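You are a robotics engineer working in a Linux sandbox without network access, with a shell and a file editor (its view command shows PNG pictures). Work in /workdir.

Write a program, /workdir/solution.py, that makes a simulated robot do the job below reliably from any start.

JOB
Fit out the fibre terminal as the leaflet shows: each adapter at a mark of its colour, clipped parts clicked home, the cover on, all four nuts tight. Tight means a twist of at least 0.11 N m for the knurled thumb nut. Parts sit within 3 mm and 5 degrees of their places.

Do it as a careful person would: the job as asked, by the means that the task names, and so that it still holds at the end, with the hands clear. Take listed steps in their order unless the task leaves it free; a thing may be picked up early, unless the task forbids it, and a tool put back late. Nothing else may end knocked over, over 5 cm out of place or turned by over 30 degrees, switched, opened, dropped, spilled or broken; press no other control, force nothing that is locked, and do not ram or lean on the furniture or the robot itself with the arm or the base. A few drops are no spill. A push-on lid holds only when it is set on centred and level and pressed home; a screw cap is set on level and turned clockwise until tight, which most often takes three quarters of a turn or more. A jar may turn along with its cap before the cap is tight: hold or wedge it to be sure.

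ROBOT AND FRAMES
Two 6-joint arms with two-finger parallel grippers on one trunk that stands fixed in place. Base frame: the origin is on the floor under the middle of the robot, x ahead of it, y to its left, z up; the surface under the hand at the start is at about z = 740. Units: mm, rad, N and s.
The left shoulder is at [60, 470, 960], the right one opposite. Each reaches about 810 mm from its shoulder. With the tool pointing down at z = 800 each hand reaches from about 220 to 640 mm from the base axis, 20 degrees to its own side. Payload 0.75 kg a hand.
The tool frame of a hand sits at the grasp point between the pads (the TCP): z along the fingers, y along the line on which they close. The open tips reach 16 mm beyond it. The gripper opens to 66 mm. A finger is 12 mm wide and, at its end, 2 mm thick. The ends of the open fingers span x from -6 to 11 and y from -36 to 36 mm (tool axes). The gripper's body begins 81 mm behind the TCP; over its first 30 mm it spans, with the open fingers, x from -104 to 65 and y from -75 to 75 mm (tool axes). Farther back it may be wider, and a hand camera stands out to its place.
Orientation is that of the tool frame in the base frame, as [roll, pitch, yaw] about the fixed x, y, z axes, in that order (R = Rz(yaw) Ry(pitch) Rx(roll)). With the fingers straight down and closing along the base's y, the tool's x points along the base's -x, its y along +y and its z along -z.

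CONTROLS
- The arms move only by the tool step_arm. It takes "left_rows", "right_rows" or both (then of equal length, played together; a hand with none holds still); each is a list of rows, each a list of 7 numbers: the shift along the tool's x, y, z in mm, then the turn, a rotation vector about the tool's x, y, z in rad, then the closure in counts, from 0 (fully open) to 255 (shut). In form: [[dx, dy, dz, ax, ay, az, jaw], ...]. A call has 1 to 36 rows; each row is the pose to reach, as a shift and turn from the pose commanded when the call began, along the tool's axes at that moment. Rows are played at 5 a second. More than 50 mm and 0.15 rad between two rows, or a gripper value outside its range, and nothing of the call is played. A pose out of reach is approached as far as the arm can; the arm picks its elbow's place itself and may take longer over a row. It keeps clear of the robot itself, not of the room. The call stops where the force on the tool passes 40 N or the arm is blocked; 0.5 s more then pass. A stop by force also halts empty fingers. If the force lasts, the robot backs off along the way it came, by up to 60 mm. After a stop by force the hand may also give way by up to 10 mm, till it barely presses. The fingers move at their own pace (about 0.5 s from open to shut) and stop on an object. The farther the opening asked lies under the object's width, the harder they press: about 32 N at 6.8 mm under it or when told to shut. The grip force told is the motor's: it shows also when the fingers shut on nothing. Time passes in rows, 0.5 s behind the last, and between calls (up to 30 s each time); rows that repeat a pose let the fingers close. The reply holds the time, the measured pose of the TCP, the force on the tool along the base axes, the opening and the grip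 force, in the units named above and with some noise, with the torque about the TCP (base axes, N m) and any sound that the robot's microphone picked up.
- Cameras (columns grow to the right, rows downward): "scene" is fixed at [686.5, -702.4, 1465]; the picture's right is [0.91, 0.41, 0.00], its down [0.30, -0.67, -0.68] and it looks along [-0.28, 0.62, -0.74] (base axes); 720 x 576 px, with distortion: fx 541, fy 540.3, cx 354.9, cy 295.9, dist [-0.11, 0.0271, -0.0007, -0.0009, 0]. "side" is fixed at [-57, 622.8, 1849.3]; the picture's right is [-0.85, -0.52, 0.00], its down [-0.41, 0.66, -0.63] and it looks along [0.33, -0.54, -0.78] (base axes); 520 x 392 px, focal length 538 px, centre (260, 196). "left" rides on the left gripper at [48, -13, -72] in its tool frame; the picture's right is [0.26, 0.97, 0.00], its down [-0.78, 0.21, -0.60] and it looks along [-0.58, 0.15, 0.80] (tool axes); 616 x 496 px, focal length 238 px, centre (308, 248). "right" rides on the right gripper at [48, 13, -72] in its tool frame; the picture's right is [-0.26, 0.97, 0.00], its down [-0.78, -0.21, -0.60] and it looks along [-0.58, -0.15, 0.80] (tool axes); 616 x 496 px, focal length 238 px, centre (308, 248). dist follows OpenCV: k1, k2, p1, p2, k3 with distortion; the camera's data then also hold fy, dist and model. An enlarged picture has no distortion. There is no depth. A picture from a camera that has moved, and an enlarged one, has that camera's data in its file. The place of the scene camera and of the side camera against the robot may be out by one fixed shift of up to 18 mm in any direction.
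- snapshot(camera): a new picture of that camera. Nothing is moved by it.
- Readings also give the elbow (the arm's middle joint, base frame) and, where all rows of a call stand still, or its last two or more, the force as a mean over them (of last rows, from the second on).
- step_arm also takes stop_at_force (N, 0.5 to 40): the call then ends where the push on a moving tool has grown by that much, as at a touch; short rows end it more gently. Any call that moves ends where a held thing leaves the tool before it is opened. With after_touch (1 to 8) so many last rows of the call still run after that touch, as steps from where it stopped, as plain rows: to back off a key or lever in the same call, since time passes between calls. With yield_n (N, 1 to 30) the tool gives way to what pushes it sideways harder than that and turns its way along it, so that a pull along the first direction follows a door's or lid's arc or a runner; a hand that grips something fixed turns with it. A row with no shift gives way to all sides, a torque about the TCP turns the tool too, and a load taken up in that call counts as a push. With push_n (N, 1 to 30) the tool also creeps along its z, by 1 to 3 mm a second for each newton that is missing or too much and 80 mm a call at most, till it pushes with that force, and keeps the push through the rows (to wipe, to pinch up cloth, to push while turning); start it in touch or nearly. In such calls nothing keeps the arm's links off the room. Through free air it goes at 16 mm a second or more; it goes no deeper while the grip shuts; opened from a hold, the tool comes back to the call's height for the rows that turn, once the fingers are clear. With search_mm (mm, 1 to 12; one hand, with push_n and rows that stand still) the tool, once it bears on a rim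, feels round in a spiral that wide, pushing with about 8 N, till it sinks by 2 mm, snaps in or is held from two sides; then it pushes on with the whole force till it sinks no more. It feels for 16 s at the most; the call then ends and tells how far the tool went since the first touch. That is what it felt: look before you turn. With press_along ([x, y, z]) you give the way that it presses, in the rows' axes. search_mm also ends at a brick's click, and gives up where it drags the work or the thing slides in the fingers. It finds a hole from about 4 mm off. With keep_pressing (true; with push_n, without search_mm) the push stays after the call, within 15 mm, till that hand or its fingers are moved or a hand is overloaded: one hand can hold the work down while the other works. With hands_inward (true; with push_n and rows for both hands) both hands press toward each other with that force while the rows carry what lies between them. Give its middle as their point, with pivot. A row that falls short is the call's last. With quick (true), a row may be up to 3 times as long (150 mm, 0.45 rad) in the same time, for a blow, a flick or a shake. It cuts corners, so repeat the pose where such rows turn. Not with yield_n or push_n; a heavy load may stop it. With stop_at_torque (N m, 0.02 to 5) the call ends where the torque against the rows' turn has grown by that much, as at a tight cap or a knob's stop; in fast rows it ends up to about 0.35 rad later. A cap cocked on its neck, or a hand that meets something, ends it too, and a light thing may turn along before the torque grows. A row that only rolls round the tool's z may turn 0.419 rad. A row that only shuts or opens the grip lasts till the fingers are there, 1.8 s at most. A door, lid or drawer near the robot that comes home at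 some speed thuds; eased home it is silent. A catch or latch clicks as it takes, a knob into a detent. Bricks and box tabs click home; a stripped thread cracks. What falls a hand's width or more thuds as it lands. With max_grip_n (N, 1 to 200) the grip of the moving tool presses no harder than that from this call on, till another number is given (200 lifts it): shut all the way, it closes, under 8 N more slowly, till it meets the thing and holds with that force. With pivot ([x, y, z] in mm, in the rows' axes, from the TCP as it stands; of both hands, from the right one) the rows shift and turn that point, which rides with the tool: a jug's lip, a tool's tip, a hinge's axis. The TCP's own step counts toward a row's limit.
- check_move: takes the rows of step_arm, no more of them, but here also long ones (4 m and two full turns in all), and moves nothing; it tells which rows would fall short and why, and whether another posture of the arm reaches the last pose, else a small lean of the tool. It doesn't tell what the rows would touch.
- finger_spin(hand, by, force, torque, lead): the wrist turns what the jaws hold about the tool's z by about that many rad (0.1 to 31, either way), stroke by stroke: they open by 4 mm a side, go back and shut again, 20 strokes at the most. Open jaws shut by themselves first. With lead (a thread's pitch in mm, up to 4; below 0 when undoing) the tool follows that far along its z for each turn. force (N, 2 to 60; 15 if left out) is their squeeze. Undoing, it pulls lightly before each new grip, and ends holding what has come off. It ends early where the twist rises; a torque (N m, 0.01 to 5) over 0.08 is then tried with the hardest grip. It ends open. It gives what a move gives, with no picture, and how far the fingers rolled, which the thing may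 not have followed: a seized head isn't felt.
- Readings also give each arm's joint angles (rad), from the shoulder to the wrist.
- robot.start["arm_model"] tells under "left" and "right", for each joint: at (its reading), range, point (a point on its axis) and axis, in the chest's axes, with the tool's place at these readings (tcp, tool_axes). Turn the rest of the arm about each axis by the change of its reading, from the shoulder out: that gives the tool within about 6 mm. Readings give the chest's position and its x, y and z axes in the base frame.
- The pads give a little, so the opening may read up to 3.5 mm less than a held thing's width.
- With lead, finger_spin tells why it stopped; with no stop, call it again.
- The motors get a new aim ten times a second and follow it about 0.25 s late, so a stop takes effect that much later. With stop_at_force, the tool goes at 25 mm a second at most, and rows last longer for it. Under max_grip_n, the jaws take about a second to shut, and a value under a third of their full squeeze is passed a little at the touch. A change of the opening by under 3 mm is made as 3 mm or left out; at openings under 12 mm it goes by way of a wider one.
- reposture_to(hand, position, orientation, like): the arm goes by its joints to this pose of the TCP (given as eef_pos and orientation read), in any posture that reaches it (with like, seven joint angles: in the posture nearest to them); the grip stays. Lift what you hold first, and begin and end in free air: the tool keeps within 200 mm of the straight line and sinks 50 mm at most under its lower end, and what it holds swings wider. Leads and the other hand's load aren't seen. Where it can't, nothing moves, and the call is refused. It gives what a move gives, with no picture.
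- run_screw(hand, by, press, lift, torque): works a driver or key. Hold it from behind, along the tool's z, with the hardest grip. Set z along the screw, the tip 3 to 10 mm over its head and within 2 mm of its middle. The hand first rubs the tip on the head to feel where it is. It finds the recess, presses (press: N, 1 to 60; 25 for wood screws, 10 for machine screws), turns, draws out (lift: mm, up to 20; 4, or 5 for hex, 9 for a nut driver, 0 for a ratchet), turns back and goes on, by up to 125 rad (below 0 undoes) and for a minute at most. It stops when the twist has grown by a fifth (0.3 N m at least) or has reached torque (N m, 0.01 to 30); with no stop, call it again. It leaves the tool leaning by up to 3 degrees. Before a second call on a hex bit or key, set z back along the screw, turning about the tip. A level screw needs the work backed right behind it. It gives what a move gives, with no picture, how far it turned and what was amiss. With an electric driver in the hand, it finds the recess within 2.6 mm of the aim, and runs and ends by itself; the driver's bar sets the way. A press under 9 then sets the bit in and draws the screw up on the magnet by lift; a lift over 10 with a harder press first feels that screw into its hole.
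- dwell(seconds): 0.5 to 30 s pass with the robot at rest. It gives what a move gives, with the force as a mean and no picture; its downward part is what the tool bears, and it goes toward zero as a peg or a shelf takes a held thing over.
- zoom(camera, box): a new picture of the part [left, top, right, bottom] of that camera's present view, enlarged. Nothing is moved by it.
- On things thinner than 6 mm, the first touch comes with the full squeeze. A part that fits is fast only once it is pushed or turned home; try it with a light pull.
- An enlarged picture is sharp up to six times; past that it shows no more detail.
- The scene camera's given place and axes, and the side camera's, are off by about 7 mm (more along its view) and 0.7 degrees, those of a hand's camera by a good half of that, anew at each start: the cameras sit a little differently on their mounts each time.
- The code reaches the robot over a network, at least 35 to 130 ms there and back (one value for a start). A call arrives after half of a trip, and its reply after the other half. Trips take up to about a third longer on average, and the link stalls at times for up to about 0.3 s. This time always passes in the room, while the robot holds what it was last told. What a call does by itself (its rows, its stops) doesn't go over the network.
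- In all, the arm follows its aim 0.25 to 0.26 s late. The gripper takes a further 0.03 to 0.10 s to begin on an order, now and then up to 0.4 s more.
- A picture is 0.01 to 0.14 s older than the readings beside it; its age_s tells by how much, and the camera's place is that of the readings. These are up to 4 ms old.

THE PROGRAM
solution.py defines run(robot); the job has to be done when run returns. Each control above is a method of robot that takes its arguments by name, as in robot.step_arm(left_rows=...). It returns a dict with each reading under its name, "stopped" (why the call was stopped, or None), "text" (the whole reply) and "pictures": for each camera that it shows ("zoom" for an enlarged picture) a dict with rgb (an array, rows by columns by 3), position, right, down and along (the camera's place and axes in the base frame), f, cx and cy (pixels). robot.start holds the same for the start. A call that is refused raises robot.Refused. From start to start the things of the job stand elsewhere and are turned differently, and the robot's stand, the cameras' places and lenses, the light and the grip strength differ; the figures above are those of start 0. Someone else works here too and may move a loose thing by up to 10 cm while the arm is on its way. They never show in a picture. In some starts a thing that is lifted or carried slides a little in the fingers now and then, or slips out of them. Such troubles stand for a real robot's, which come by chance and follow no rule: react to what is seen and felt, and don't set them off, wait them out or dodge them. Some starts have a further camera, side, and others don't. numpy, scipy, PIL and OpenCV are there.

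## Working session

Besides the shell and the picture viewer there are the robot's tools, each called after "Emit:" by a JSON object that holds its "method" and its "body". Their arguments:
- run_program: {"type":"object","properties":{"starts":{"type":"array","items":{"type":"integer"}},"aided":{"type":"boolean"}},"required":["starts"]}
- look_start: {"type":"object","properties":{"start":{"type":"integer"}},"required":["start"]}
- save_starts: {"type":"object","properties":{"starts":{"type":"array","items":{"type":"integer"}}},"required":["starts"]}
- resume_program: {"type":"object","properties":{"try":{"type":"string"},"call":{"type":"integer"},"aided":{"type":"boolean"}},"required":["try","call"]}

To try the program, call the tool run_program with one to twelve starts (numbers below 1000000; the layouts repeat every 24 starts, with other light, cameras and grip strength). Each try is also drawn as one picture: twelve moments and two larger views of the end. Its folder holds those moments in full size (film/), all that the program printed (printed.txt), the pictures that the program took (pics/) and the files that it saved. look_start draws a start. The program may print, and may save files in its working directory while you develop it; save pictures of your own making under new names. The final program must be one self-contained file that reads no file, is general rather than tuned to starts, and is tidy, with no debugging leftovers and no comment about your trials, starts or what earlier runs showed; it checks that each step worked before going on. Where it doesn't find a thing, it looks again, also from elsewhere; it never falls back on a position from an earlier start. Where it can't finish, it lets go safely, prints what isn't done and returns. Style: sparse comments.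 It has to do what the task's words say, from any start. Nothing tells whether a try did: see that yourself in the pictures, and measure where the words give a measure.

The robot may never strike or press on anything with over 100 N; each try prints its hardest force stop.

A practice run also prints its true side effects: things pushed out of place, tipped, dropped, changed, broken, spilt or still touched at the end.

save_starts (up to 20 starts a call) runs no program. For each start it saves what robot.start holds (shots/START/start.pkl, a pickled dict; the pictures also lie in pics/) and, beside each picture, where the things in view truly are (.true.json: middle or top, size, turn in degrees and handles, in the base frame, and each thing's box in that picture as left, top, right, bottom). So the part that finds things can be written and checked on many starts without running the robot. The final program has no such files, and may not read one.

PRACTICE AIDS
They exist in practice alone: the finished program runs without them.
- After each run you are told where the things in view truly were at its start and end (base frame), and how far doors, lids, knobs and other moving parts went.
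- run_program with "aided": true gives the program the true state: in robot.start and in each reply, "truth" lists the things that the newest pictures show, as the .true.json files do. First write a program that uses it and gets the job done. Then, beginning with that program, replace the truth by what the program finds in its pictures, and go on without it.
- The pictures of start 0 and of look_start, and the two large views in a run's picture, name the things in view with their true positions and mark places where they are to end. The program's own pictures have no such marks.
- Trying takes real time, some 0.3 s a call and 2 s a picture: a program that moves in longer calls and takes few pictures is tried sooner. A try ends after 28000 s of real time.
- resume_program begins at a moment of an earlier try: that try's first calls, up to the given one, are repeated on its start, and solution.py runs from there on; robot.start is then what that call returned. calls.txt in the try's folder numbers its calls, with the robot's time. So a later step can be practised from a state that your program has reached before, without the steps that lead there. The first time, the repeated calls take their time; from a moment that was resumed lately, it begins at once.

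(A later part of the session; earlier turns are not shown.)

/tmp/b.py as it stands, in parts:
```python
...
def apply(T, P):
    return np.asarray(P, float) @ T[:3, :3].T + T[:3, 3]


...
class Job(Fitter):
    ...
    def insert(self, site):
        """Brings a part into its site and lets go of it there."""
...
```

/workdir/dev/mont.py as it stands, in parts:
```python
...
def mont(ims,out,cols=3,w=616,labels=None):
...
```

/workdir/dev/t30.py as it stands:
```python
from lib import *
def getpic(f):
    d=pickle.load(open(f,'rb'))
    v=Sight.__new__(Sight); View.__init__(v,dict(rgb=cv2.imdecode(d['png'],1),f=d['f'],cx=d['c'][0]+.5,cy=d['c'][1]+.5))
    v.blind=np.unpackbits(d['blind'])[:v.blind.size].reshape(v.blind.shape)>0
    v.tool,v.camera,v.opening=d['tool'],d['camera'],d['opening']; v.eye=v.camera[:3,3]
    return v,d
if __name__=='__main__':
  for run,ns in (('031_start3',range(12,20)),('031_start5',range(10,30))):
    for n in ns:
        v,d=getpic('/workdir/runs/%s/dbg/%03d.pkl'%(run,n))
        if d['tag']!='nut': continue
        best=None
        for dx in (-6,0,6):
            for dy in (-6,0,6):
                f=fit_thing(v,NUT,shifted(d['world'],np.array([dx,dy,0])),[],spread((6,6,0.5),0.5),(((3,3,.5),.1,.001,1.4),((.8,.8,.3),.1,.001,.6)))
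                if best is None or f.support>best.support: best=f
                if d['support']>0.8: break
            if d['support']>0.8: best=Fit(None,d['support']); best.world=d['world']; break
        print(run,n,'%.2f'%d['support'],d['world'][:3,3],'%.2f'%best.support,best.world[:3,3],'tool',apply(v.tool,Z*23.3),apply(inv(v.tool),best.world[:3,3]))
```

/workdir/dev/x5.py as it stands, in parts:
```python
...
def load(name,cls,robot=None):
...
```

```bash
cd /workdir; python3 - <<'E'
import sys; sys.path.insert(0,'dev')
from x5 import *
b=load('runs/042_start38/s12.pkl',Job); print(b.W)
b=load('runs/042_start38/s13.pkl',Job); print(b.W, apply(b.W,(-83,55,13)))
ims=[]
for f in sorted(glob.glob('runs/042_start38/dbg/*.pkl')):
    d=pickle.load(open(f,'rb'))
    if 'perched' in d['tag']: print(f[-7:],d['tag'],'%.2f'%d['support'],apply(d['world'],NUT.centre),apply(inv(b.W),apply(d['world'],NUT.centre)), d['camera'][:3,3]); ims.append(cv2.imread(f[:-3]+'jpg'))
mont(ims[:20],'/tmp/m.png',5,380)
E
sed -n 1240,1275p runs/042_start38/printed.txt | cut -c1-160; ls runs/042_start38/pics | wc -l;  ls runs/042_start38/pics | tail -5
```

```text
[[   0.05    1.      0.01  370.88]
 [  -1.      0.05   -0.01 -147.77]
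 [  -0.01   -0.01    1.    739.01]
 [   0.      0.      0.      1.  ]]
[[   0.09    1.      0.01  367.89]
 [  -1.      0.09    0.   -151.28]
 [   0.     -0.01    1.    739.12]
 [   0.      0.      0.      1.  ]] [414.98 -63.48 751.65]
103.pkl perched nut 0.24 [369.05 -43.54 748.85] [-107.15   11.17    9.84] [ 373.56 -109.68 1031.47]
104.pkl perched nut 0.55 [ 318.61 -153.59  755.48] [ -2.31 -49.42  15.94] [ 373.36 -109.77 1031.67]
105.pkl perched nut 0.47 [ 318.8  -123.99  763.5 ] [-31.77 -46.53  23.99] [ 373.25 -109.87 1031.77]
106.pkl perched nut 0.81 [412.32 -68.73 792.9 ] [-78.02  51.51  54.23] [ 373.05 -110.07 1031.98]
107.pkl perched nut 0.64 [418.14 -62.46 756.19] [-83.72  58.2   17.57] [ 418.29  -90.17 1029.35]
108.pkl perched nut 0.76 [421.23 -61.88 765.38] [-84.01  61.25  26.78] [ 418.19  -90.27 1029.35]
109.pkl perched nut 0.00 [ 448.38 -142.14  733.74] [-1.56 81.03 -4.69] [ 418.09  -90.27 1029.35]
110.pkl perched nut 0.56 [ 329.88 -235.9   771.64] [ 80.69 -46.05  32.13] [ 374.14 -137.49 1038.36]
111.pkl perched nut 0.43 [ 400.6  -231.37  764.52] [82.81 24.85 25.61] [ 374.04 -137.59 1038.36]
112.pkl perched nut 0.46 [ 394.73 -250.39  744.11] [101.19  17.39   5.13] [ 373.94 -137.69 1038.26]
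113.pkl perched nut 0.39 [310.95 -60.87 746.85] [-95.35 -48.28   7.32] [ 279.4   -56.92 1037.03]
114.pkl perched nut 0.62 [ 322.68 -182.92  749.43] [ 27.27 -48.06   9.9 ] [ 279.5   -56.92 1037.13]
115.pkl perched nut 0.00 [ 293.4  -100.89  724.22] [-57.15 -69.31 -15.49] [ 279.5   -56.92 1037.33]
116.pkl perched nut 0.36 [379.85 -49.3  752.66] [-100.41   21.34   13.72] [ 343.6    -2.01 1031.22]
117.pkl perched nut 0.00 [ 460.26 -138.04  701.26] [ -4.52  93.52 -37.07] [ 343.4    -2.01 1031.93]
118.pkl perched nut 0.34 [349.27 -49.01 755.19] [-103.56   -9.09   16.  ] [ 343.5    -1.81 1032.33]
119.pkl perched nut 0.42 [346.2 -58.1 797.8] [-94.8  -13.36  58.57] [ 347.88 -125.34 1036.99]
120.pkl perched nut 0.61 [372.76 -60.25 772.43] [-90.16  13.09  33.42] [ 347.68 -125.34 1036.99]
121.pkl perched nut 0.27 [362.94 -45.16 758.05] [-106.11    4.85   18.98] [ 347.58 -125.34 1036.99]
201.pkl perched nut 0.64 [ 348.36 -209.7   840.02] [ 56.34 -25.78 100.68] [ 345.53 -248.87 1037.98]
202.pkl perched nut 0.67 [ 348.77 -214.72  832.95] [ 61.38 -25.78  93.61] [ 345.53 -248.87 1038.08]
203.pkl perched nut 0.73 [ 370.71 -248.9   797.84] [97.46 -6.84 58.66] [ 345.43 -248.87 1038.19]
204.pkl perched nut 0.70 [ 381.72 -263.68  833.48] [113.21   2.44  94.38] [ 345.43 -248.96 1038.19]
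206.pkl perched nut 0.68 [ 391.33 -266.11  763.6 ] [116.52  12.37  24.58] [ 435.56 -250.28 1038.32]
207.pkl perched nut 0.71 [ 391.77 -265.66  787.82] [116.12  12.64  48.8 ] [ 435.46 -250.28 1038.42]
208.pkl perched nut 0.71 [ 391.61 -265.53  792.64] [115.97  12.46  53.62] [ 435.46 -250.18 1038.42]
209.pkl perched nut 0.55 [ 391.58 -254.98  741.1 ] [105.46  13.84   2.09] [ 346.34 -339.48 1038.95]
210.pkl perched nut 0.00 [ 356.81 -260.5   724.64] [107.71 -21.15 -14.66] [ 346.24 -339.38 1039.05]
211.pkl perched nut 0.42 [ 392.92 -259.45  749.45] [110.04  14.69  10.45] [ 346.13 -339.38 1038.95]
213.pkl perched nut 0.50 [ 346.19 -270.72  796.27] [116.88 -33.28  56.86] [ 250.51 -256.97 1038.05]
214.pkl perched nut 0.00 [ 303.14 -116.55  708.87] [-40.65 -60.96 -30.77] [ 250.51 -256.87 1038.15]
215.pkl perched nut 0.00 [ 340.43 -272.78  728.38] [118.4  -38.63 -11.08] [ 250.51 -256.87 1038.25]
216.pkl perched nut 0.83 [398.55 -79.36 794.45] [-68.73  36.79  55.65] [ 339.59 -167.02 1038.57]
217.pkl perched nut 0.65 [ 392.54 -281.82  740.13] [132.28  12.29   1.11] [ 339.79 -166.92 1038.86]
218.pkl perched nut 0.55 [ 346.76 -184.79  811.96] [ 31.39 -24.8   72.63] [ 339.9  -166.92 1038.97]
219.pkl perched nut 0.96 [ 278.74 -137.93  742.53] [-21.64 -87.54   2.67] [ 328.9  -145.65 1038.23]
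220.pkl perched nut 0.74 [397.7  -76.09 792.6 ] [-72.06  36.27  53.79] [ 329.   -145.75 1038.23]
221.pkl perched nut 0.68 [367.18 -84.93 813.59] [-66.12   4.87  74.52] [ 329.   -145.85 1038.33]
229.pkl perched nut 0.00 [ 388.09 -265.53  731.8 ] [115.65   9.46  -7.24] [ 384.22 -263.72 1036.21]
230.pkl perched nut 0.59 [ 400.81 -264.62  741.56] [115.93  22.13   2.62] [ 384.22 -263.72 1036.42]
231.pkl perched nut 0.00 [ 349.78 -268.81  724.19] [115.31 -28.92 -15.18] [ 384.22 -263.82 1036.82]
232.pkl perched nut 0.00 [ 403.04 -264.16  721.8 ] [115.68  24.56 -17.12] [ 384.22 -263.82 1036.92]
233.pkl perched nut 0.53 [ 428.27 -262.36  740.77] [116.25  49.69   2.06] [ 473.54 -265.89 1037.8 ]
234.pkl perched nut 0.00 [ 426.68 -261.91  728.85] [115.66  48.25  -9.87] [ 473.74 -265.8  1038.1 ]
235.pkl perched nut 0.45 [ 431.41 -249.3   755.4 ] [103.55  53.91  16.74] [ 473.84 -265.4  1038.4 ]
236.pkl perched nut 0.42 [ 399.7  -262.43  764.83] [113.65  21.03  25.88] [ 385.25 -354.17 1039.56]
237.pkl perched nut 0.00 [ 397.16 -253.71  730.54] [104.73  19.61  -8.42] [ 385.05 -354.17 1039.46]
238.pkl perched nut 0.57 [ 393.4  -272.41  792.05] [122.99  13.59  53.04] [ 384.95 -354.17 1039.36]
240.pkl perched nut 0.63 [ 318.46 -272.33  767.93] [115.89 -60.8   28.29] [ 289.1  -272.25 1038.88]
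241.pkl perched nut 0.31 [ 341.34 -186.58  814.29] [ 32.67 -30.38  74.91] [ 289.1  -272.15 1038.98]
242.pkl perched nut 0.59 [ 300.21 -181.64  831.63] [ 23.9  -71.02  91.91] [ 289.1  -272.15 1039.09]
243.pkl perched nut 0.55 [ 377.41 -165.06  794.62] [14.62  7.71 55.57] [ 378.86 -182.16 1037.61]
244.pkl perched nut 0.72 [ 397.46 -162.51  774.25] [13.96 28.09 35.37] [ 378.87 -182.16 1037.91]
245.pkl perched nut 0.61 [ 376.71 -165.85  812.7 ] [15.34  6.79 73.64] [ 378.77 -181.96 1038.21]
246.pkl perched nut 0.98 [ 279.04 -137.31  744.84] [-22.23 -87.2    4.98] [ 329.93 -143.46 1036.24]
247.pkl perched nut 0.83 [367.16 -86.15 819.47] [-64.91   4.69  80.4 ] [ 329.83 -143.66 1036.24]
248.pkl perched nut 0.78 [388.62 -84.55 820.31] [-64.48  26.2   81.42] [ 329.73 -143.86 1036.33]
255.pkl perched nut 0.89 [ 282.24 -161.82  746.08] [  2.47 -86.32   6.23] [ 338.03 -265.86 1038.16]
256.pkl perched nut 0.67 [ 347.96 -201.8   745.76] [ 48.44 -24.63   6.43] [ 338.14 -265.76 1038.26]
257.pkl perched nut 0.67 [ 391.47 -265.85  762.42] [116.28  12.54  23.4 ] [ 338.34 -265.66 1038.56]
258.pkl perched nut 0.72 [ 383.35 -266.89  811.32] [116.55   3.94  72.23] [ 338.34 -265.56 1038.66]
259.pkl perched nut 0.00 [ 386.1  -265.59  738.  ] [115.51   7.42  -1.07] [ 427.85 -265.67 1037.2 ]
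260.pkl perched nut 0.64 [ 392.67 -250.93  816.54] [101.54  14.68  77.54] [ 427.85 -265.67 1037.4 ]
261.pkl perched nut 0.73 [ 388.08 -265.84  749.14] [115.96   9.27  10.1 ] [ 427.85 -265.57 1037.6 ]
262.pkl perched nut 0.64 [ 391.25 -268.11  767.08] [118.51  12.07  28.06] [ 338.92 -355.47 1038.42]
263.pkl perched nut 0.38 [ 312.98 -265.77  747.83] [108.84 -65.48   8.15] [ 338.71 -355.57 1038.32]
264.pkl perched nut 0.49 [ 411.18 -273.39  787.91] [125.63  31.24  49.05] [ 338.51 -355.57 1038.32]
266.pkl perched nut 0.57 [ 400.48 -265.33  758.4 ] [116.61  21.59  19.46] [ 248.41 -264.16 1038.68]
267.pkl perched nut 0.51 [ 356.62 -270.83  772.39] [117.97 -22.7   33.07] [ 248.31 -264.26 1038.68]
268.pkl perched nut 0.00 [ 346.39 -271.37  705.18] [117.54 -32.37 -34.22] [ 248.2  -264.36 1038.58]
269.pkl perched nut 0.93 [350.77 -50.14 788.37] [-102.3    -7.99   49.19] [ 337.91 -174.91 1037.88]
270.pkl perched nut 0.58 [ 345.7  -185.39  816.  ] [ 31.89 -25.95  76.67] [ 337.91 -174.81 1038.18]
271.pkl perched nut 0.35 [285.32 -93.47 768.77] [-65.29 -77.04  29.01] [ 338.01 -174.81 1038.28]
274.pkl perched nut 0.61 [ 344.64 -155.87  799.87] [  2.4  -24.1   60.55] [ 328.27   -7.49 1040.06]
275.pkl perched nut 0.52 [ 377.33 -176.14  791.61] [25.64  6.62 52.55] [ 328.37   -7.49 1040.37]
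276.pkl perched nut 0.92 [350.45 -49.08 790.43] [-103.38   -8.22   51.25] [ 328.67   -7.49 1040.57]
277.pkl perched nut 0.79 [353.49 -52.47 772.23] [-99.72  -5.37  33.07] [ 328.67   -7.49 1040.77]
278.pkl perched nut 0.00 [367.53 -62.49 713.74] [-88.43   8.18 -25.31] [ 359.61  -17.05 1027.41]
279.pkl perched nut 0.91 [350.75 -48.26 801.04] [-104.16   -7.94   61.86] [ 359.61  -17.04 1027.52]
283.pkl perched nut 0.30 [ 302.18 -180.13  808.4 ] [ 22.57 -68.71  68.7 ] [ 326.43  -27.41 1041.25]
284.pkl perched nut 0.95 [350.29 -49.66 790.07] [-102.82   -8.44   50.89] [ 326.43  -27.51 1040.95]
285.pkl perched nut 0.62 [ 344.44 -160.86  806.19] [  7.34 -24.82  66.87] [ 326.43  -27.51 1040.85]
286.pkl perched nut 0.92 [349.7  -49.26 792.09] [-103.27   -9.01   52.9 ] [ 326.53  -27.42 1040.65]
287.pkl perched nut 0.46 [356.74 -55.86 749.22] [-96.05  -2.25  10.09] [ 356.86  -35.42 1026.31]
288.pkl perched nut 0.41 [365.98 -54.68 750.79] [-96.36   7.04  11.74] [ 356.86  -35.41 1026.51]
289.pkl perched nut 0.64 [404.06 -65.   789.1 ] [-82.51  43.67  50.36] [ 356.56  -35.51 1026.72]
290.pkl perched nut 0.60 [365.89 -76.59 787.26] [-74.55   4.59  48.19] [ 326.82 -116.27 1038.81]
291.pkl perched nut 0.47 [398.4  -74.12 791.45] [-73.95  37.15  52.65] [ 326.72 -116.27 1038.81]
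292.pkl perched nut 0.89 [350.76 -50.03 790.09] [-102.41   -8.     50.91] [ 326.61 -116.37 1038.71]
293.pkl perched nut 0.53 [ 291.94 -220.79  761.79] [ 62.09 -82.32  21.97] [ 231.33  -35.07 1036.97]
294.pkl perched nut 0.00 [ 300.98 -156.32  707.57] [ -1.26 -66.82 -32.12] [ 231.33  -35.27 1036.97]
295.pkl perched nut 0.49 [ 294.64 -177.45  740.65] [ 19.19 -75.39   0.89] [ 231.33  -35.47 1037.07]
296.pkl perched nut 0.53 [338.29 -60.63 742.6 ] [-93.02 -21.01   3.31] [ 322.78   20.87 1036.82]
297.pkl perched nut 0.93 [350.98 -47.37 793.44] [-105.03   -7.56   54.27] [ 323.28   20.95 1037.43]
298.pkl perched nut 0.90 [351.59 -48.86 787.98] [-103.49   -7.05   48.81] [ 323.58   20.83 1037.82]
301.pkl perched nut 0.61 [ 364.02 -199.02  796.65] [47.17 -8.82 57.45] [ 328.86   -8.09 1038.85]
302.pkl perched nut 0.66 [ 363.91 -198.06  797.54] [46.21 -8.85 58.34] [ 328.96   -8.09 1039.05]
303.pkl perched nut 0.59 [ 344.92 -157.99  799.16] [  4.54 -24.01  59.84] [ 328.96   -8.09 1039.26]
304.pkl perched nut 0.91 [351.51 -50.36 788.08] [-102.     -7.27   48.91] [ 329.06   -8.09 1039.36]
305.pkl perched nut 0.41 [369.79 -57.55 750.42] [-93.13  10.57  11.39] [ 360.7   -18.15 1027.51]
306.pkl perched nut 0.00 [369.56 -56.78 732.76] [-93.92  10.57  -6.26] [ 360.6   -18.05 1027.71]
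307.pkl perched nut 0.56 [ 408.89 -173.31  814.19] [25.78 38.11 75.39] [ 360.4   -18.05 1027.91]
308.pkl perched nut 0.65 [ 345.13 -169.93  806.74] [ 16.44 -24.98  67.41] [ 330.76  -97.15 1036.96]
309.pkl perched nut 0.66 [302.53 -77.62 784.27] [-79.45 -58.56  44.66] [ 330.56  -97.35 1036.96]
310.pkl perched nut 0.78 [401.1  -69.12 782.13] [-78.69  40.39  43.36] [ 330.46  -97.55 1036.96]
311.pkl perched nut 0.34 [ 291.03 -198.42  751.82] [ 39.73 -81.05  12.01] [ 232.5   -15.32 1037.3 ]
312.pkl perched nut 0.00 [ 298.86 -163.29  701.18] [  5.48 -69.53 -38.53] [ 232.6   -15.42 1037.4 ]
313.pkl perched nut 0.00 [351.82 -59.77 726.55] [-92.61  -7.33 -12.63] [ 232.7   -15.42 1037.6 ]
314.pkl perched nut 0.54 [352.48 -50.52 783.95] [-101.75   -6.29   44.78] [ 321.53   57.58 1036.79]
315.pkl perched nut 0.47 [334.21 -57.54 794.21] [-96.47 -25.22  54.89] [ 321.73   57.57 1037.09]
316.pkl perched nut 0.44 [334.03 -52.57 765.24] [-101.45  -24.69   25.91] [ 322.02   57.26 1037.29]
318.pkl perched nut 0.87 [274.78 -75.43 747.  ] [-84.24 -85.66   7.16] [ 326.82 -155.33 1038.18]
319.pkl perched nut 0.81 [ 281.22 -109.38  772.13] [-49.84 -82.64  32.31] [ 326.92 -155.33 1038.28]
320.pkl perched nut 0.48 [ 342.69 -178.26  824.5 ] [ 24.51 -28.35  85.14] [ 326.82 -155.33 1038.38]
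325.pkl perched nut 0.68 [ 364.81 -196.48  817.31] [44.72 -7.96 78.12] [ 329.15   -8.1  1037.24]
326.pkl perched nut 0.65 [ 364.04 -200.27  795.45] [48.42 -8.9  56.26] [ 329.05   -8.1  1037.44]
327.pkl perched nut 0.43 [ 344.99 -158.73  799.31] [  5.28 -24.01  59.99] [ 329.15   -8.1  1037.74]
328.pkl perched nut 0.95 [350.42 -49.35 790.56] [-103.11   -8.28   51.38] [ 329.15   -8.2  1037.94]
329.pkl perched nut 0.67 [367.02 -49.64 763.22] [-101.27    8.45   24.18] [ 360.91  -18.25 1026.8 ]
330.pkl perched nut 0.55 [ 409.85 -175.88  810.49] [28.43 38.86 71.7 ] [ 360.71  -18.25 1026.9 ]
331.pkl perched nut 0.64 [367.07 -48.65 771.1 ] [-102.25    8.53   32.06] [ 360.51  -18.25 1027.1 ]
332.pkl perched nut 0.68 [ 344.88 -169.48  808.28] [ 15.97 -25.2   68.95] [ 329.73  -98.24 1037.47]
333.pkl perched nut 0.56 [305.24 -77.11 781.83] [-79.71 -55.79  42.24] [ 329.63  -98.44 1037.47]
334.pkl perched nut 0.84 [401.67 -68.92 780.67] [-78.83  40.99  41.91] [ 329.53  -98.64 1037.47]
335.pkl perched nut 0.00 [ 299.32 -213.99  730.64] [ 56.01 -74.07  -9.11] [ 232.77  -15.82 1037.4 ]
336.pkl perched nut 0.56 [344.36 -59.63 742.72] [-93.45 -14.87   3.48] [ 232.87  -16.02 1037.61]
337.pkl perched nut 0.00 [ 297.75 -169.21  698.15] [ 11.27 -71.17 -41.57] [ 232.97  -16.02 1037.71]
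338.pkl perched nut 0.68 [351.07 -47.15 791.08] [-105.24   -7.43   51.91] [ 322.39   56.45 1036.39]
339.pkl perched nut 0.55 [333.   -51.11 809.04] [-103.    -25.95   69.71] [ 322.39   56.66 1036.49]
340.pkl perched nut 0.41 [335.6  -47.18 771.77] [-106.66  -22.67   32.47] [ 322.4    56.76 1036.59]
343.pkl perched nut 0.33 [339.63 -62.87 742.83] [-90.66 -19.89   3.55] [ 296.8     5.29 1030.16]
344.pkl perched nut 0.78 [357.63 -54.92 768.41] [-96.9   -1.44  29.29] [ 296.8     5.39 1030.16]
345.pkl perched nut 0.61 [ 380.42 -152.39  774.96] [ 2.28 12.06 35.94] [ 296.9     5.49 1030.26]
346.pkl perched nut 0.40 [350.63 -50.22 751.6 ] [-102.23   -7.82   12.42] [ 296.9     5.49 1030.46]
347.pkl perched nut 0.65 [372.45 -65.3  771.38] [-85.17  12.32  32.37] [ 369.53  -68.68 1027.88]
348.pkl perched nut 0.00 [ 435.69 -112.26  737.13] [-32.49  71.17  -1.39] [ 369.93  -68.88 1028.38]
349.pkl perched nut 0.32 [ 431.85 -109.03  760.63] [-36.06  67.45  22.09] [ 370.14  -68.87 1028.68]
350.pkl perched nut 0.84 [377.53 -82.94 847.86] [-67.12  15.08 108.88] [ 320.93 -112.73 1039.04]
351.pkl perched nut 0.45 [ 291.01 -193.34  761.91] [ 34.68 -80.68  22.1 ] [ 320.93 -112.63 1039.24]
352.pkl perched nut 0.63 [ 283.37 -111.41  792.7 ] [-47.61 -80.87  52.9 ] [ 320.83 -112.63 1039.34]
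353.pkl perched nut 0.45 [ 283.56 -166.28  773.43] [  7.04 -85.66  33.59] [ 230.54  -22.6  1038.14]
354.pkl perched nut 0.40 [ 282.31 -130.41  772.84] [-28.79 -83.54  33.02] [ 230.74  -22.7  1038.24]
355.pkl perched nut 0.68 [ 353.75 -123.35  831.45] [-29.12 -12.25  92.24] [ 230.84  -22.8  1038.34]
356.pkl perched nut 0.00 [378.19 -72.28 713.87] [-77.68  17.86 -25.1 ] [ 321.21   59.16 1036.82]
357.pkl perched nut 0.77 [348.53 -37.83 814.94] [-114.75   -9.29   75.75] [ 321.31   59.26 1036.92]
358.pkl perched nut 0.34 [336.79 -45.32 758.24] [-108.4   -21.2    18.95] [ 321.42   59.36 1037.02]
360.pkl perched nut 0.86 [274.95 -75.89 747.94] [-83.77 -85.54   8.1 ] [ 325.93 -154.02 1039.6 ]
361.pkl perched nut 0.80 [ 277.77 -106.33  747.5 ] [-53.19 -85.58   7.66] [ 326.03 -154.02 1039.6 ]
362.pkl perched nut 0.48 [ 343.36 -181.16  824.23] [ 27.46 -27.95  84.88] [ 326.13 -154.12 1039.69]
365.pkl perched nut 0.52 [ 285.01 -172.17  771.43] [ 13.03 -84.74  31.6 ] [ 336.82 -265.57 1039.54]
366.pkl perched nut 0.71 [ 350.65 -237.61  816.22] [ 84.34 -25.91  76.87] [ 336.92 -265.47 1039.74]
367.pkl perched nut 0.70 [ 394.26 -265.4   743.2 ] [116.09  15.52   4.2 ] [ 337.03 -265.47 1039.94]
368.pkl perched nut 0.61 [ 385.19 -266.51  802.27] [116.35   5.89  63.19] [ 337.13 -265.37 1040.04]
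369.pkl perched nut 0.48 [ 383.71 -266.99  759.  ] [116.68   4.74  19.91] [ 427.05 -265.97 1039.09]
370.pkl perched nut 0.57 [ 387.87 -265.82  750.14] [115.91   9.07  11.1 ] [ 427.05 -265.87 1039.09]
371.pkl perched nut 0.00 [ 399.69 -263.91  723.45] [115.12  21.24 -15.49] [ 426.95 -265.87 1039.09]
372.pkl perched nut 0.46 [ 390.55 -271.96  770.82] [122.27  10.98  31.79] [ 338.44 -355.16 1039.71]
373.pkl perched nut 0.30 [ 312.11 -265.52  748.62] [108.51 -66.32   8.93] [ 338.24 -355.26 1039.72]
374.pkl perched nut 0.49 [ 394.54 -259.24  743.93] [109.98  16.37   4.94] [ 338.24 -355.36 1039.82]
377.pkl perched nut 0.56 [ 394.9  -265.88  769.74] [116.63  15.89  30.75] [ 248.67 -265.77 1038.98]
378.pkl perched nut 0.48 [ 348.38 -270.94  790.57] [117.31 -31.07  51.18] [ 248.57 -265.87 1038.98]
379.pkl perched nut 0.00 [ 348.25 -270.69  700.32] [117.05 -30.42 -39.06] [ 248.47 -265.87 1038.88]
380.pkl perched nut 0.65 [ 346.06 -183.68  816.66] [ 30.22 -25.43  77.33] [ 337.57 -176.32 1038.38]
381.pkl perched nut 0.96 [351.08 -50.73 789.59] [-101.68   -7.75   50.41] [ 337.67 -176.22 1038.58]
382.pkl perched nut 0.35 [284.99 -92.12 763.47] [-66.66 -77.2   23.7 ] [ 337.67 -176.22 1038.78]
383.pkl perched nut 0.85 [274.96 -77.48 747.55] [-82.18 -85.68   7.71] [ 327.   -155.84 1038.09]
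384.pkl perched nut 0.55 [ 342.84 -181.14  825.87] [ 27.39 -28.48  86.51] [ 327.   -155.84 1038.19]
385.pkl perched nut 0.39 [ 346.61 -181.13  785.6 ] [ 27.73 -24.38  46.27] [ 327.3  -156.03 1038.79]
391.pkl perched nut 0.50 [351.25 -55.83 769.04] [-96.58  -7.88  29.86] [ 339.11   14.22 1036.57]
392.pkl perched nut 0.80 [351.39 -49.6  789.49] [-102.78   -7.33   50.31] [ 338.91   14.23 1036.48]
393.pkl perched nut 0.30 [348.17 -46.86 753.  ] [-105.81   -9.97   13.8 ] [ 338.71   14.24 1036.48]
394.pkl perched nut 0.63 [364.23 -52.04 763.65] [-99.14   5.44  24.58] [ 368.91  -68.39 1028.17]
395.pkl perched nut 0.19 [ 432.44 -110.72  745.76] [-34.33  68.     7.21] [ 369.11  -68.69 1028.56]
396.pkl perched nut 0.44 [ 435.29 -109.12  741.04] [-35.65  71.03   2.53] [ 369.62  -68.29 1029.06]
397.pkl perched nut 0.49 [406.68 -66.61 763.27] [-80.66  46.34  24.55] [ 321.02 -111.94 1039.45]
398.pkl perched nut 0.30 [332.13 -84.1  817.39] [-70.23 -29.97  78.03] [ 320.92 -112.04 1039.45]
399.pkl perched nut 0.49 [ 299.68 -221.8   790.24] [ 63.83 -74.96  50.48] [ 320.92 -112.04 1039.65]
400.pkl perched nut 0.60 [ 282.85 -163.64  772.36] [  4.35 -86.1   32.52] [ 230.64  -22.5  1039.43]
401.pkl perched nut 0.69 [ 353.23 -122.75  832.45] [-29.77 -12.72  93.22] [ 230.74  -22.6  1039.43]
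402.pkl perched nut 0.00 [ 297.03 -156.65  713.7 ] [ -1.3  -70.84 -26.02] [ 230.74  -22.7  1039.43]
403.pkl perched nut 0.56 [373.99 -53.39 755.86] [-96.88  15.09  16.87] [ 321.13   59.75 1037.43]
404.pkl perched nut 0.57 [332.61 -34.42 846.26] [-119.64  -25.09  106.94] [ 321.43   59.63 1038.12]
405.pkl perched nut 0.00 [339.74 -70.78 715.52] [-82.78 -20.29 -23.76] [ 321.62   59.52 1038.42]
407.pkl perched nut 0.70 [275.71 -78.46 751.06] [-81.13 -85.06  11.23] [ 326.04 -154.02 1039.08]
408.pkl perched nut 0.62 [ 344.39 -163.72  799.56] [ 10.19 -25.08  60.23] [ 326.04 -154.02 1039.28]
409.pkl perched nut 0.58 [ 342.92 -177.87  826.39] [ 24.14 -28.09  87.03] [ 326.14 -154.02 1039.47]
412.pkl perched nut 0.73 [ 347.97 -202.13  748.44] [ 48.76 -24.68   9.11] [ 338.44 -264.77 1039.25]
413.pkl perched nut 0.00 [ 395.14 -265.39  738.49] [116.16  16.44  -0.5 ] [ 338.24 -264.87 1039.35]
414.pkl perched nut 0.86 [ 293.06 -187.11  808.2 ] [ 28.67 -78.44  68.42] [ 338.25 -264.86 1039.35]
415.pkl perched nut 0.75 [ 386.55 -266.32  795.25] [116.29   7.31  56.19] [ 338.15 -264.86 1039.45]
416.pkl perched nut 0.50 [ 387.26 -265.89  744.28] [115.93   8.5    5.22] [ 427.32 -266.58 1039.52]
417.pkl perched nut 0.00 [ 384.31 -265.42  726.94] [115.18   5.76 -12.14] [ 427.42 -266.48 1039.72]
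418.pkl perched nut 0.00 [ 384.21 -265.41  726.86] [115.16   5.65 -12.22] [ 427.73 -266.39 1039.91]
419.pkl perched nut 0.58 [ 393.55 -264.35  754.88] [114.98  14.82  15.88] [ 338.51 -356.07 1040.2 ]
420.pkl perched nut 0.00 [ 310.38 -261.34  734.85] [104.19 -67.54  -4.84] [ 338.41 -355.98 1040.3 ]
421.pkl perched nut 0.73 [ 391.34 -269.1   768.81] [119.51  12.05  29.78] [ 338.41 -355.98 1040.4 ]
423.pkl perched nut 0.67 [ 408.87 -265.    741.53] [117.07  30.12   2.66] [ 248.2  -264.76 1040.78]
424.pkl perched nut 0.60 [ 349.37 -269.52  766.44] [115.99 -29.75  27.06] [ 248.1  -264.95 1040.58]
425.pkl perched nut 0.61 [ 337.55 -271.09  741.43] [116.44 -41.46   1.95] [ 248.   -265.05 1040.48]
426.pkl perched nut 0.60 [ 345.42 -186.56  817.51] [ 33.03 -26.35  78.17] [ 336.71 -175.49 1040.18]
427.pkl perched nut 0.92 [350.65 -50.66 789.3 ] [-101.79   -8.16   50.12] [ 336.81 -175.49 1040.38]
428.pkl perched nut 0.20 [ 288.56 -245.53  748.57] [ 86.41 -87.89   8.7 ] [ 336.81 -175.39 1040.58]
429.pkl perched nut 0.87 [274.5  -80.83 742.39] [-78.88 -86.41   2.54] [ 327.93 -155.42 1039.09]
430.pkl perched nut 0.57 [ 343.26 -181.16  825.17] [ 27.45 -28.05  85.81] [ 327.93 -155.42 1039.09]
431.pkl perched nut 0.41 [ 343.39 -178.28  824.7 ] [ 24.59 -27.66  85.35] [ 327.93 -155.32 1039.29]
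441.pkl perched nut 0.60 [ 364.04 -201.13  794.14] [49.28 -8.97 54.95] [ 328.27   -5.4  1040.16]
442.pkl perched nut 0.65 [ 364.06 -200.72  794.67] [48.87 -8.92 55.48] [ 328.38   -5.4  1040.36]
443.pkl perched nut 0.53 [ 344.96 -166.28  801.37] [ 12.8  -24.77  62.04] [ 328.38   -5.3  1040.57]
444.pkl perched nut 0.92 [350.54 -50.13 789.29] [-102.33   -8.23   50.11] [ 328.78   -5.2  1040.67]
445.pkl perched nut 0.66 [369.93 -51.27 775.97] [-99.38  11.09  36.95] [ 380.49  -52.37 1031.55]
446.pkl perched nut 0.52 [429.05 -93.28 764.86] [-52.01  66.1   26.31] [ 380.29  -52.47 1031.55]
447.pkl perched nut 0.74 [403.21 -64.6  798.43] [-82.98  42.77  59.68] [ 380.18  -52.37 1031.45]
448.pkl perched nut 0.63 [ 344.74 -171.64  809.5 ] [ 18.1  -25.55  70.17] [ 329.26  -94.84 1040.38]
449.pkl perched nut 0.75 [306.36 -77.7  789.24] [-79.01 -54.79  49.66] [ 329.26  -95.04 1040.38]
450.pkl perched nut 0.49 [338.3  -64.65 779.76] [-89.02 -21.69  40.46] [ 329.26  -95.14 1040.48]
451.pkl perched nut 0.00 [ 297.44 -230.76  713.11] [ 72.53 -77.37 -26.67] [ 233.12  -13.12 1039.11]
452.pkl perched nut 0.62 [338.69 -56.03 762.81] [-97.57 -20.35  23.52] [ 233.22  -13.12 1039.21]
453.pkl perched nut 0.00 [ 297.57 -130.34  692.88] [-27.43 -67.66 -46.81] [ 233.22  -13.22 1039.31]
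454.pkl perched nut 0.00 [374.29 -62.37 738.32] [-87.92  14.71  -0.67] [ 320.13   59.51 1036.24]
455.pkl perched nut 0.78 [351.59 -49.01 787.94] [-103.34   -7.06   48.77] [ 320.33   59.5  1036.53]
456.pkl perched nut 0.51 [336.37 -66.85 746.21] [-87.01 -23.53   6.9 ] [ 320.52   59.39 1036.73]
458.pkl perched nut 0.86 [274.51 -74.98 743.84] [-84.71 -85.86   4.  ] [ 326.43 -154.12 1039.08]
459.pkl perched nut 0.66 [ 343.03 -182.54  826.49] [ 28.8  -28.42  87.13] [ 326.43 -154.12 1039.18]
460.pkl perched nut 0.59 [ 343.27 -180.11  826.41] [ 26.41 -27.95  87.05] [ 326.54 -154.12 1039.38]
465.pkl perched nut 0.73 [ 282.32 -160.25  743.17] [  0.91 -86.06   3.32] [ 337.15 -264.46 1040.25]
466.pkl perched nut 0.68 [ 387.87 -266.18  787.38] [116.27   8.71  48.33] [ 337.15 -264.56 1040.35]
467.pkl perched nut 0.61 [ 347.51 -189.67  745.02] [ 36.31 -23.94   5.69] [ 337.15 -264.66 1040.35]
468.pkl perched nut 0.72 [ 385.55 -266.46  801.73] [116.33   6.25  62.66] [ 337.15 -264.76 1040.35]
469.pkl perched nut 0.59 [ 388.71 -266.49  770.58] [116.66   9.66  31.53] [ 427.32 -266.68 1039.32]
470.pkl perched nut 0.73 [ 387.9  -265.66  746.59] [115.75   9.13   7.54] [ 427.32 -266.58 1039.52]
471.pkl perched nut 0.63 [ 386.95 -265.49  740.33] [115.5    8.26   1.27] [ 427.32 -266.48 1039.71]
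472.pkl perched nut 0.49 [ 394.4  -254.68  744.63] [105.43  16.65   5.64] [ 337.91 -355.68 1040.  ]
473.pkl perched nut 0.66 [ 389.6  -272.18  777.83] [122.4    9.95  38.79] [ 337.81 -355.78 1040.  ]
474.pkl perched nut 0.45 [ 315.06 -272.25  756.91] [115.49 -64.09  17.24] [ 337.71 -355.78 1040.1 ]
475.pkl perched nut 0.60 [ 397.99 -265.29  763.18] [116.33  19.08  24.22] [ 247.9  -264.46 1040.77]
476.pkl perched nut 0.69 [ 351.41 -269.38  760.96] [116.04 -27.67  21.6 ] [ 247.8  -264.56 1040.67]
477.pkl perched nut 0.00 [ 296.67 -146.73  719.56] [-11.2  -70.32 -20.15] [ 247.7  -264.66 1040.67]
478.pkl perched nut 0.68 [ 345.39 -186.28  817.16] [ 32.75 -26.34  77.82] [ 336.71 -175.59 1038.6 ]
479.pkl perched nut 0.94 [350.6  -50.56 789.43] [-101.89   -8.21   50.25] [ 336.81 -175.49 1038.89]
480.pkl perched nut 0.73 [ 294.99 -220.02  801.15] [ 61.61 -79.54  61.35] [ 336.91 -175.29 1038.89]
482.pkl perched nut 0.64 [ 342.95 -183.39  826.63] [ 29.64 -28.59  87.27] [ 326.   -156.13 1039.31]
483.pkl perched nut 0.64 [ 342.85 -181.15  826.9 ] [ 27.4  -28.47  87.54] [ 326.3  -155.93 1039.81]
484.pkl perched nut 0.79 [402.8  -70.94 775.05] [-76.71  41.97  36.29] [ 326.51 -155.82 1040.21]
491.pkl perched nut 0.58 [ 361.96 -254.2   838.42] [101.92 -16.39  99.16] [ 336.73 -265.96 1040.07]
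492.pkl perched nut 0.86 [ 283.51 -167.76  750.41] [  8.5  -85.65  10.56] [ 336.83 -265.96 1040.17]
493.pkl perched nut 0.68 [ 388.41 -266.06  781.17] [116.2    9.31  42.12] [ 336.93 -265.86 1040.26]
494.pkl perched nut 0.54 [ 387.72 -266.19  785.29] [116.26   8.58  46.24] [ 337.03 -265.86 1040.46]
495.pkl perched nut 0.60 [ 388.1  -265.89  749.56] [116.     9.29  10.51] [ 427.05 -266.57 1039.41]
496.pkl perched nut 0.00 [ 385.36 -265.51  733.01] [115.37   6.73  -6.06] [ 427.15 -266.47 1039.61]
497.pkl perched nut 0.63 [ 401.81 -264.44  742.84] [115.84  23.13   3.91] [ 427.15 -266.37 1039.81]
498.pkl perched nut 0.00 [ 397.02 -250.61  719.24] [101.62  19.85 -19.71] [ 337.62 -355.86 1041.33]
499.pkl perched nut 0.00 [ 308.41 -257.28  722.1 ] [ 99.96 -69.01 -17.61] [ 337.62 -355.86 1041.43]
500.pkl perched nut 0.55 [ 428.23 -252.8   743.44] [106.73  50.52   4.74] [ 337.72 -355.86 1041.53]
502.pkl perched nut 0.48 [ 405.95 -265.6   747.62] [117.39  27.1    8.72] [ 247.99 -264.57 1039.89]
503.pkl perched nut 0.50 [ 355.17 -270.32  770.44] [117.33 -24.09  31.11] [ 247.89 -264.57 1039.89]
504.pkl perched nut 0.00 [ 341.69 -271.28  723.14] [117.02 -37.2  -16.31] [ 247.89 -264.67 1039.89]
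505.pkl perched nut 0.63 [ 345.83 -183.74  816.55] [ 30.26 -25.66  77.21] [ 337.69 -175.91 1039.49]
506.pkl perched nut 0.89 [350.9  -50.54 789.05] [-101.88   -7.9    49.87] [ 337.79 -175.81 1039.69]
507.pkl perched nut 0.43 [ 288.37 -102.45  789.28] [-56.07 -75.02  49.53] [ 337.79 -175.81 1039.89]
509.pkl perched nut 0.88 [275.81 -76.71 753.12] [-82.87 -84.81  13.28] [ 327.22 -155.13 1038.79]
510.pkl perched nut 0.62 [ 343.18 -180.97  825.66] [ 27.25 -28.12  86.3 ] [ 327.22 -155.13 1038.89]
511.pkl perched nut 0.56 [ 343.26 -183.43  826.03] [ 29.71 -28.28  86.67] [ 327.12 -155.03 1039.09]
521.pkl perched nut 0.57 [ 442.22 -497.6   744.55] [351.77  41.5    5.77] [ 411.38 -474.81 1038.39]
526.pkl perched nut 0.67 [274.4  -74.63 742.8 ] [-85.07 -85.93   2.96] [ 325.6  -153.84 1040.12]
527.pkl perched nut 0.68 [ 342.81 -181.96  827.57] [ 28.21 -28.59  88.21] [ 325.7  -153.93 1040.22]
528.pkl perched nut 0.38 [ 346.53 -181.1   786.95] [ 27.69 -24.47  47.62] [ 325.81 -154.03 1040.42]
534.pkl perched nut 0.54 [ 544.03 -522.67  750.47] [386.26 140.46  12.52] [ 520.47 -538.69 1039.46]
540.pkl perched nut 0.60 [ 343.18 -180.43  825.66] [ 26.71 -28.07  86.31] [ 327.44 -153.23 1038.69]
541.pkl perched nut 0.39 [ 346.61 -181.6   786.84] [ 28.2  -24.43  47.51] [ 327.34 -153.23 1038.79]
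542.pkl perched nut 0.91 [279.43 -82.15 777.5 ] [-77.11 -81.92  37.69] [ 327.34 -153.13 1038.99]
  tumbled nut 0.73 [ 387.9  -265.66  746.59] [0.1  0.99 0.04] True 0.49 -41.36 0.56
  tumbled nut 0.63 [ 386.95 -265.49  740.33] [0.06 1.   0.03] True 0.50 -47.67 0.56
  tumbled nut 0.49 [ 394.4  -254.68  744.63] [-0.2   0.97  0.12] True 0.39 -44.10 0.50
  tumbled nut 0.66 [ 389.6  -272.18  777.83] [0.25 0.92 0.31] True 0.58 2.88 0.00
  tumbled nut 0.45 [ 315.06 -272.25  756.91] [-0.24  0.96 -0.14] True 0.18 -30.89 0.22
  tumbled nut 0.60 [ 397.99 -265.29  763.18] [ 0.06  1.   -0.02] True 0.00 -25.11 0.33
  tumbled nut 0.69 [ 351.41 -269.38  760.96] [-0.35  0.93 -0.03] True 0.32 -27.31 0.56
  tumbled nut 0.00 [ 296.67 -146.73  719.56] [-0.65 -0.63  0.43] True 0.23 -72.15 1.00
  tumbled nut 0.68 [ 345.39 -186.28  817.16] [ 0.3   0.95 -0.01] True 0.00 28.55 0.00
  tumbled nut 0.94 [350.6  -50.56 789.43] [ 0.01 -0.01  1.  ] True 0.00 -11.25 0.50
  tumbled nut 0.73 [ 294.99 -220.02  801.15] [-0.13  0.98 -0.16] True 0.00 10.78 0.00
  second look nut 0.87 0.83 [353.84 -29.32 746.88]
  tumbled nut 0.64 [ 342.95 -183.39  826.63] [ 0.28  0.96 -0.04] True 0.00 37.75 0.00
  tumbled nut 0.64 [ 342.85 -181.15  826.9 ] [ 0.12  0.99 -0.04] True 0.00 37.70 0.00
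  tumbled nut 0.79 [402.8  -70.94 775.05] [0.02 0.95 0.31] True 0.00 -14.94 0.22
  second look nut 0.54 0.51 [ 401.96 -267.45  749.13]
  second look nut 0.46 0.36 [446.07 274.78 749.13]
  second look nut 0.61 0.59 [450.05 273.98 749.13]
  second look nut 0.49 0.37 [558.51 486.94 749.13]
  second look nut 0.46 0.33 [590.38 405.78 746.88]
Trying again: no nut is to be seen
  at call 2571
  second look nut 0.46 0.58 [ 393.97 -265.23  749.13]
  tumbled nut 0.58 [ 361.96 -254.2   838.42] [0.08 1.   0.03] True 0.00 49.69 0.00
  tumbled nut 0.86 [ 283.51 -167.76  750.41] [-0.26  0.96 -0.14] True 0.00 -23.14 0.28
  tumbled nut 0.68 [ 388.41 -266.06  781.17] [-0.08  1.    0.01] True 0.62 -6.99 0.00
  tumbled nut 0.54 [ 387.72 -266.19  785.29] [-0.15  0.99  0.01] True 0.61 -2.79 0.00
  tumbled nut 0.60 [ 388.1  -265.89  749.12] [-0.04  1.    0.  ] False 0.49 -39.12 0.56
  tumbled nut 0.00 [ 385.36 -265.51  733.01] [0.03 1.   0.04] True 0.50 -54.99 0.78
  tumbled nut 0.63 [ 401.81 -264.44  742.84] [-0.21  0.98  0.04] True 0.37 -44.73 0.50
  tumbled nut 0.00 [ 397.02 -250.61  719.24] [-0.57  0.79  0.23] True 0.50 -70.11 1.00
  tumbled nut 0.00 [ 308.41 -257.28  722.1 ] [0.27 0.87 0.42] True 0.16 -68.90 1.00
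  tumbled nut 0.55 [ 428.23 -252.8   743.44] [-0.28  0.9   0.35] True 0.13 -45.60 0.67
  second look nut 0.59 0.38 [ 405.25 -265.02  749.13]
  tumbled nut 0.48 [ 405.95 -265.6   747.62] [-0.1   0.98  0.19] True 0.00 -38.90 0.22
  tumbled nut 0.50 [ 355.17 -270.32  770.44] [0.31 0.95 0.05] True 0.13 -17.31 0.28
2214
984_right.png
985_zoom.json
985_zoom.png
998_zoom.json
998_zoom.png
```

```bash
cd /workdir; python3 - <<'E'
import sys; sys.path.insert(0,'dev')
from x5 import *
ims=[cv2.imread('runs/042_start38/dbg/%d.jpg'%n) for n in (103,104,106,107,108,120)]
mont(ims,'/tmp/m.png',3,480)
E
grep -n "zoom" runs/042_start38/calls.txt | awk -F: '$1>780 && $1<830' | cut -c1-140 | head -20
```

```text
781:781 1605.5 s zoom
784:784 1609.3 s zoom
786:786 1612.1 s zoom
787:787 1614.1 s zoom
788:788 1617.1 s zoom
789:789 1619.5 s zoom
790:790 1622.0 s zoom
792:792 1627.9 s zoom
793:793 1629.0 s zoom
794:794 1631.8 s zoom
795:795 1633.8 s zoom
797:797 1638.9 s zoom
798:798 1640.6 s zoom
799:799 1643.3 s zoom
800:800 1645.6 s zoom
802:802 1650.6 s zoom
803:803 1652.0 s zoom
804:804 1654.3 s zoom
805:805 1657.0 s zoom
807:807 1662.3 s zoom
```

View /tmp/m.png

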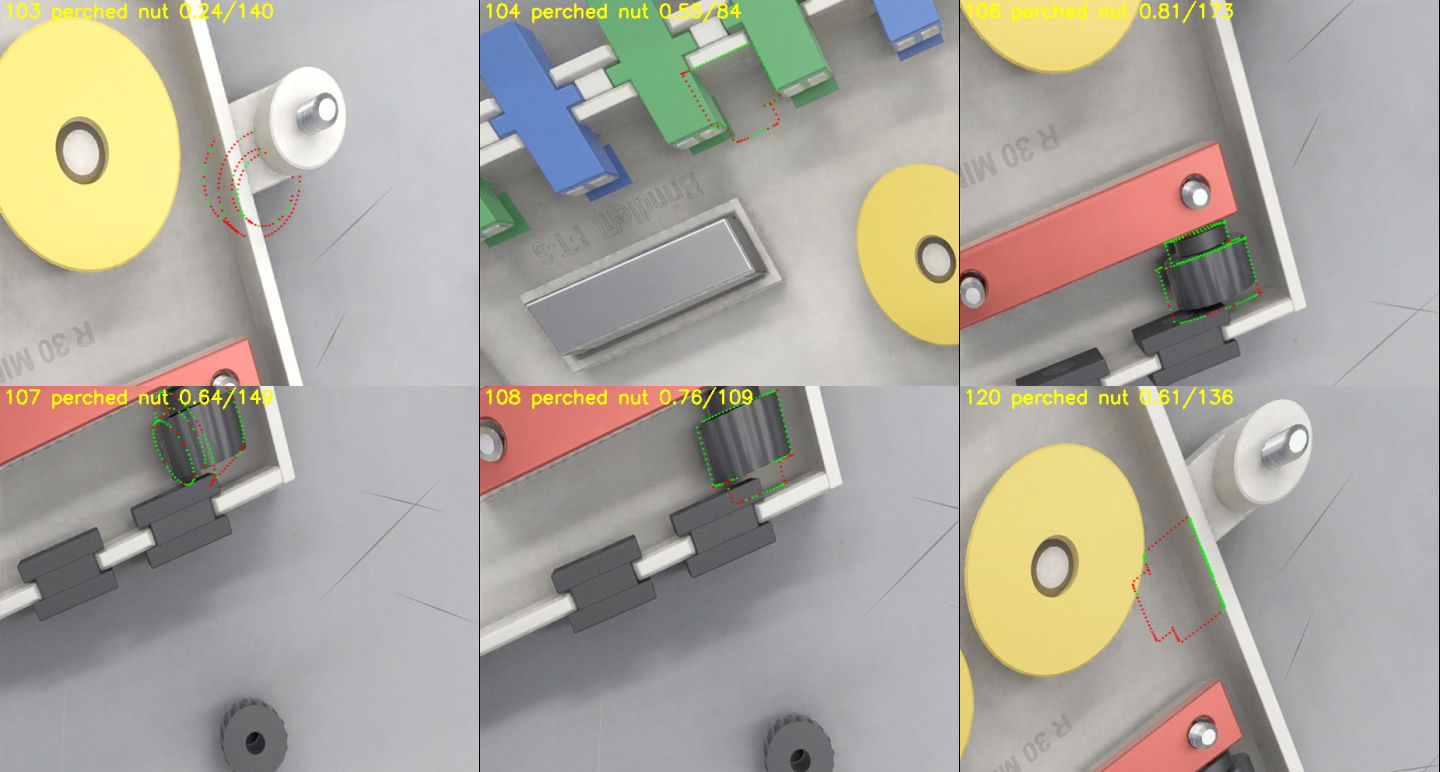

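```bash
cd /workdir; grep -n "def getpic" -A12 dev/t30.py; sed -n 779,822p runs/042_start38/calls.txt | awk '{printf "%s %s; ",$1,$4}'; cat runs/042_start38/pics/786_zoom.json; ls runs/*/dbg/*.pkl | wc -l
```

```text
2:def getpic(f):
3-    d=pickle.load(open(f,'rb'))
4-    v=Sight.__new__(Sight); View.__init__(v,dict(rgb=cv2.imdecode(d['png'],1),f=d['f'],cx=d['c'][0]+.5,cy=d['c'][1]+.5))
5-    v.blind=np.unpackbits(d['blind'])[:v.blind.size].reshape(v.blind.shape)>0
6-    v.tool,v.camera,v.opening=d['tool'],d['camera'],d['opening']; v.eye=v.camera[:3,3]
7-    return v,d
8-if __name__=='__main__':
9-  for run,ns in (('031_start3',range(12,20)),('031_start5',range(10,30))):
10-    for n in ns:
11-        v,d=getpic('/workdir/runs/%s/dbg/%03d.pkl'%(run,n))
12-        if d['tag']!='nut': continue
13-        best=None
14-        for dx in (-6,0,6):
779 step_arm; 780 snapshot; 781 zoom; 782 step_arm; 783 snapshot; 784 zoom; 785 step_arm; 786 zoom; 787 zoom; 788 zoom; 789 zoom; 790 zoom; 791 step_arm; 792 zoom; 793 zoom; 794 zoom; 795 zoom; 796 step_arm; 797 zoom; 798 zoom; 799 zoom; 800 zoom; 801 step_arm; 802 zoom; 803 zoom; 804 zoom; 805 zoom; 806 step_arm; 807 zoom; 808 zoom; 809 zoom; 810 zoom; 811 step_arm; 812 zoom; 813 zoom; 814 zoom; 815 zoom; 816 step_arm; 817 zoom; 818 step_arm; 819 zoom; 820 step_arm; 821 step_arm; 822 zoom; 6845cat: runs/042_start38/pics/786_zoom.json: No such file or directory
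```

```bash
cd /workdir; ls runs/042_start38/pics | sort -n | awk -F_ '$1>=780 && $1<=815' | tr '\n' ' '; cat runs/042_start38/pics/$(ls runs/042_start38/pics | sort -n | awk -F_ '$1>=785' | grep json | head -1); grep -n "pics/" dev/*.py | head -5
```

```text
782_zoom.json 782_zoom.png 788_right.json 788_right.png 789_zoom.json 789_zoom.png 799_right.json 799_right.png 800_zoom.json 800_zoom.png 803_zoom.json 803_zoom.png 811_right.json 811_right.png 812_zoom.json 812_zoom.png {"position": [399.1, -134.8, 868.5], "right": [-0.9921, 0.125, -0.0132], "down": [0.0925, 0.7968, 0.5971], "along": [0.0852, 0.5912, -0.8021], "f": 237.9, "cx": 308.0, "cy": 248.0, "age_s": 0.034}dev/t17.py:5:    for f in sorted(glob.glob(run+'/pics/*.json')):
dev/t25.py:7:    P='/workdir/runs/022_start3/pics/'
dev/t26.py:5:    arm.opening=op; return Sight(arm,getpic('/workdir/runs/%s/pics/%s_zoom.png'%(run,f)))
dev/t27.py:4:    arm.opening=op; return Sight(arm,getpic('/workdir/runs/%s/pics/%s_zoom.png'%(run,f)))
dev/t28.py:5:    arm.opening=op; return Sight(arm,getpic('/workdir/runs/%s/pics/%s_zoom.png'%(run,f)))
```

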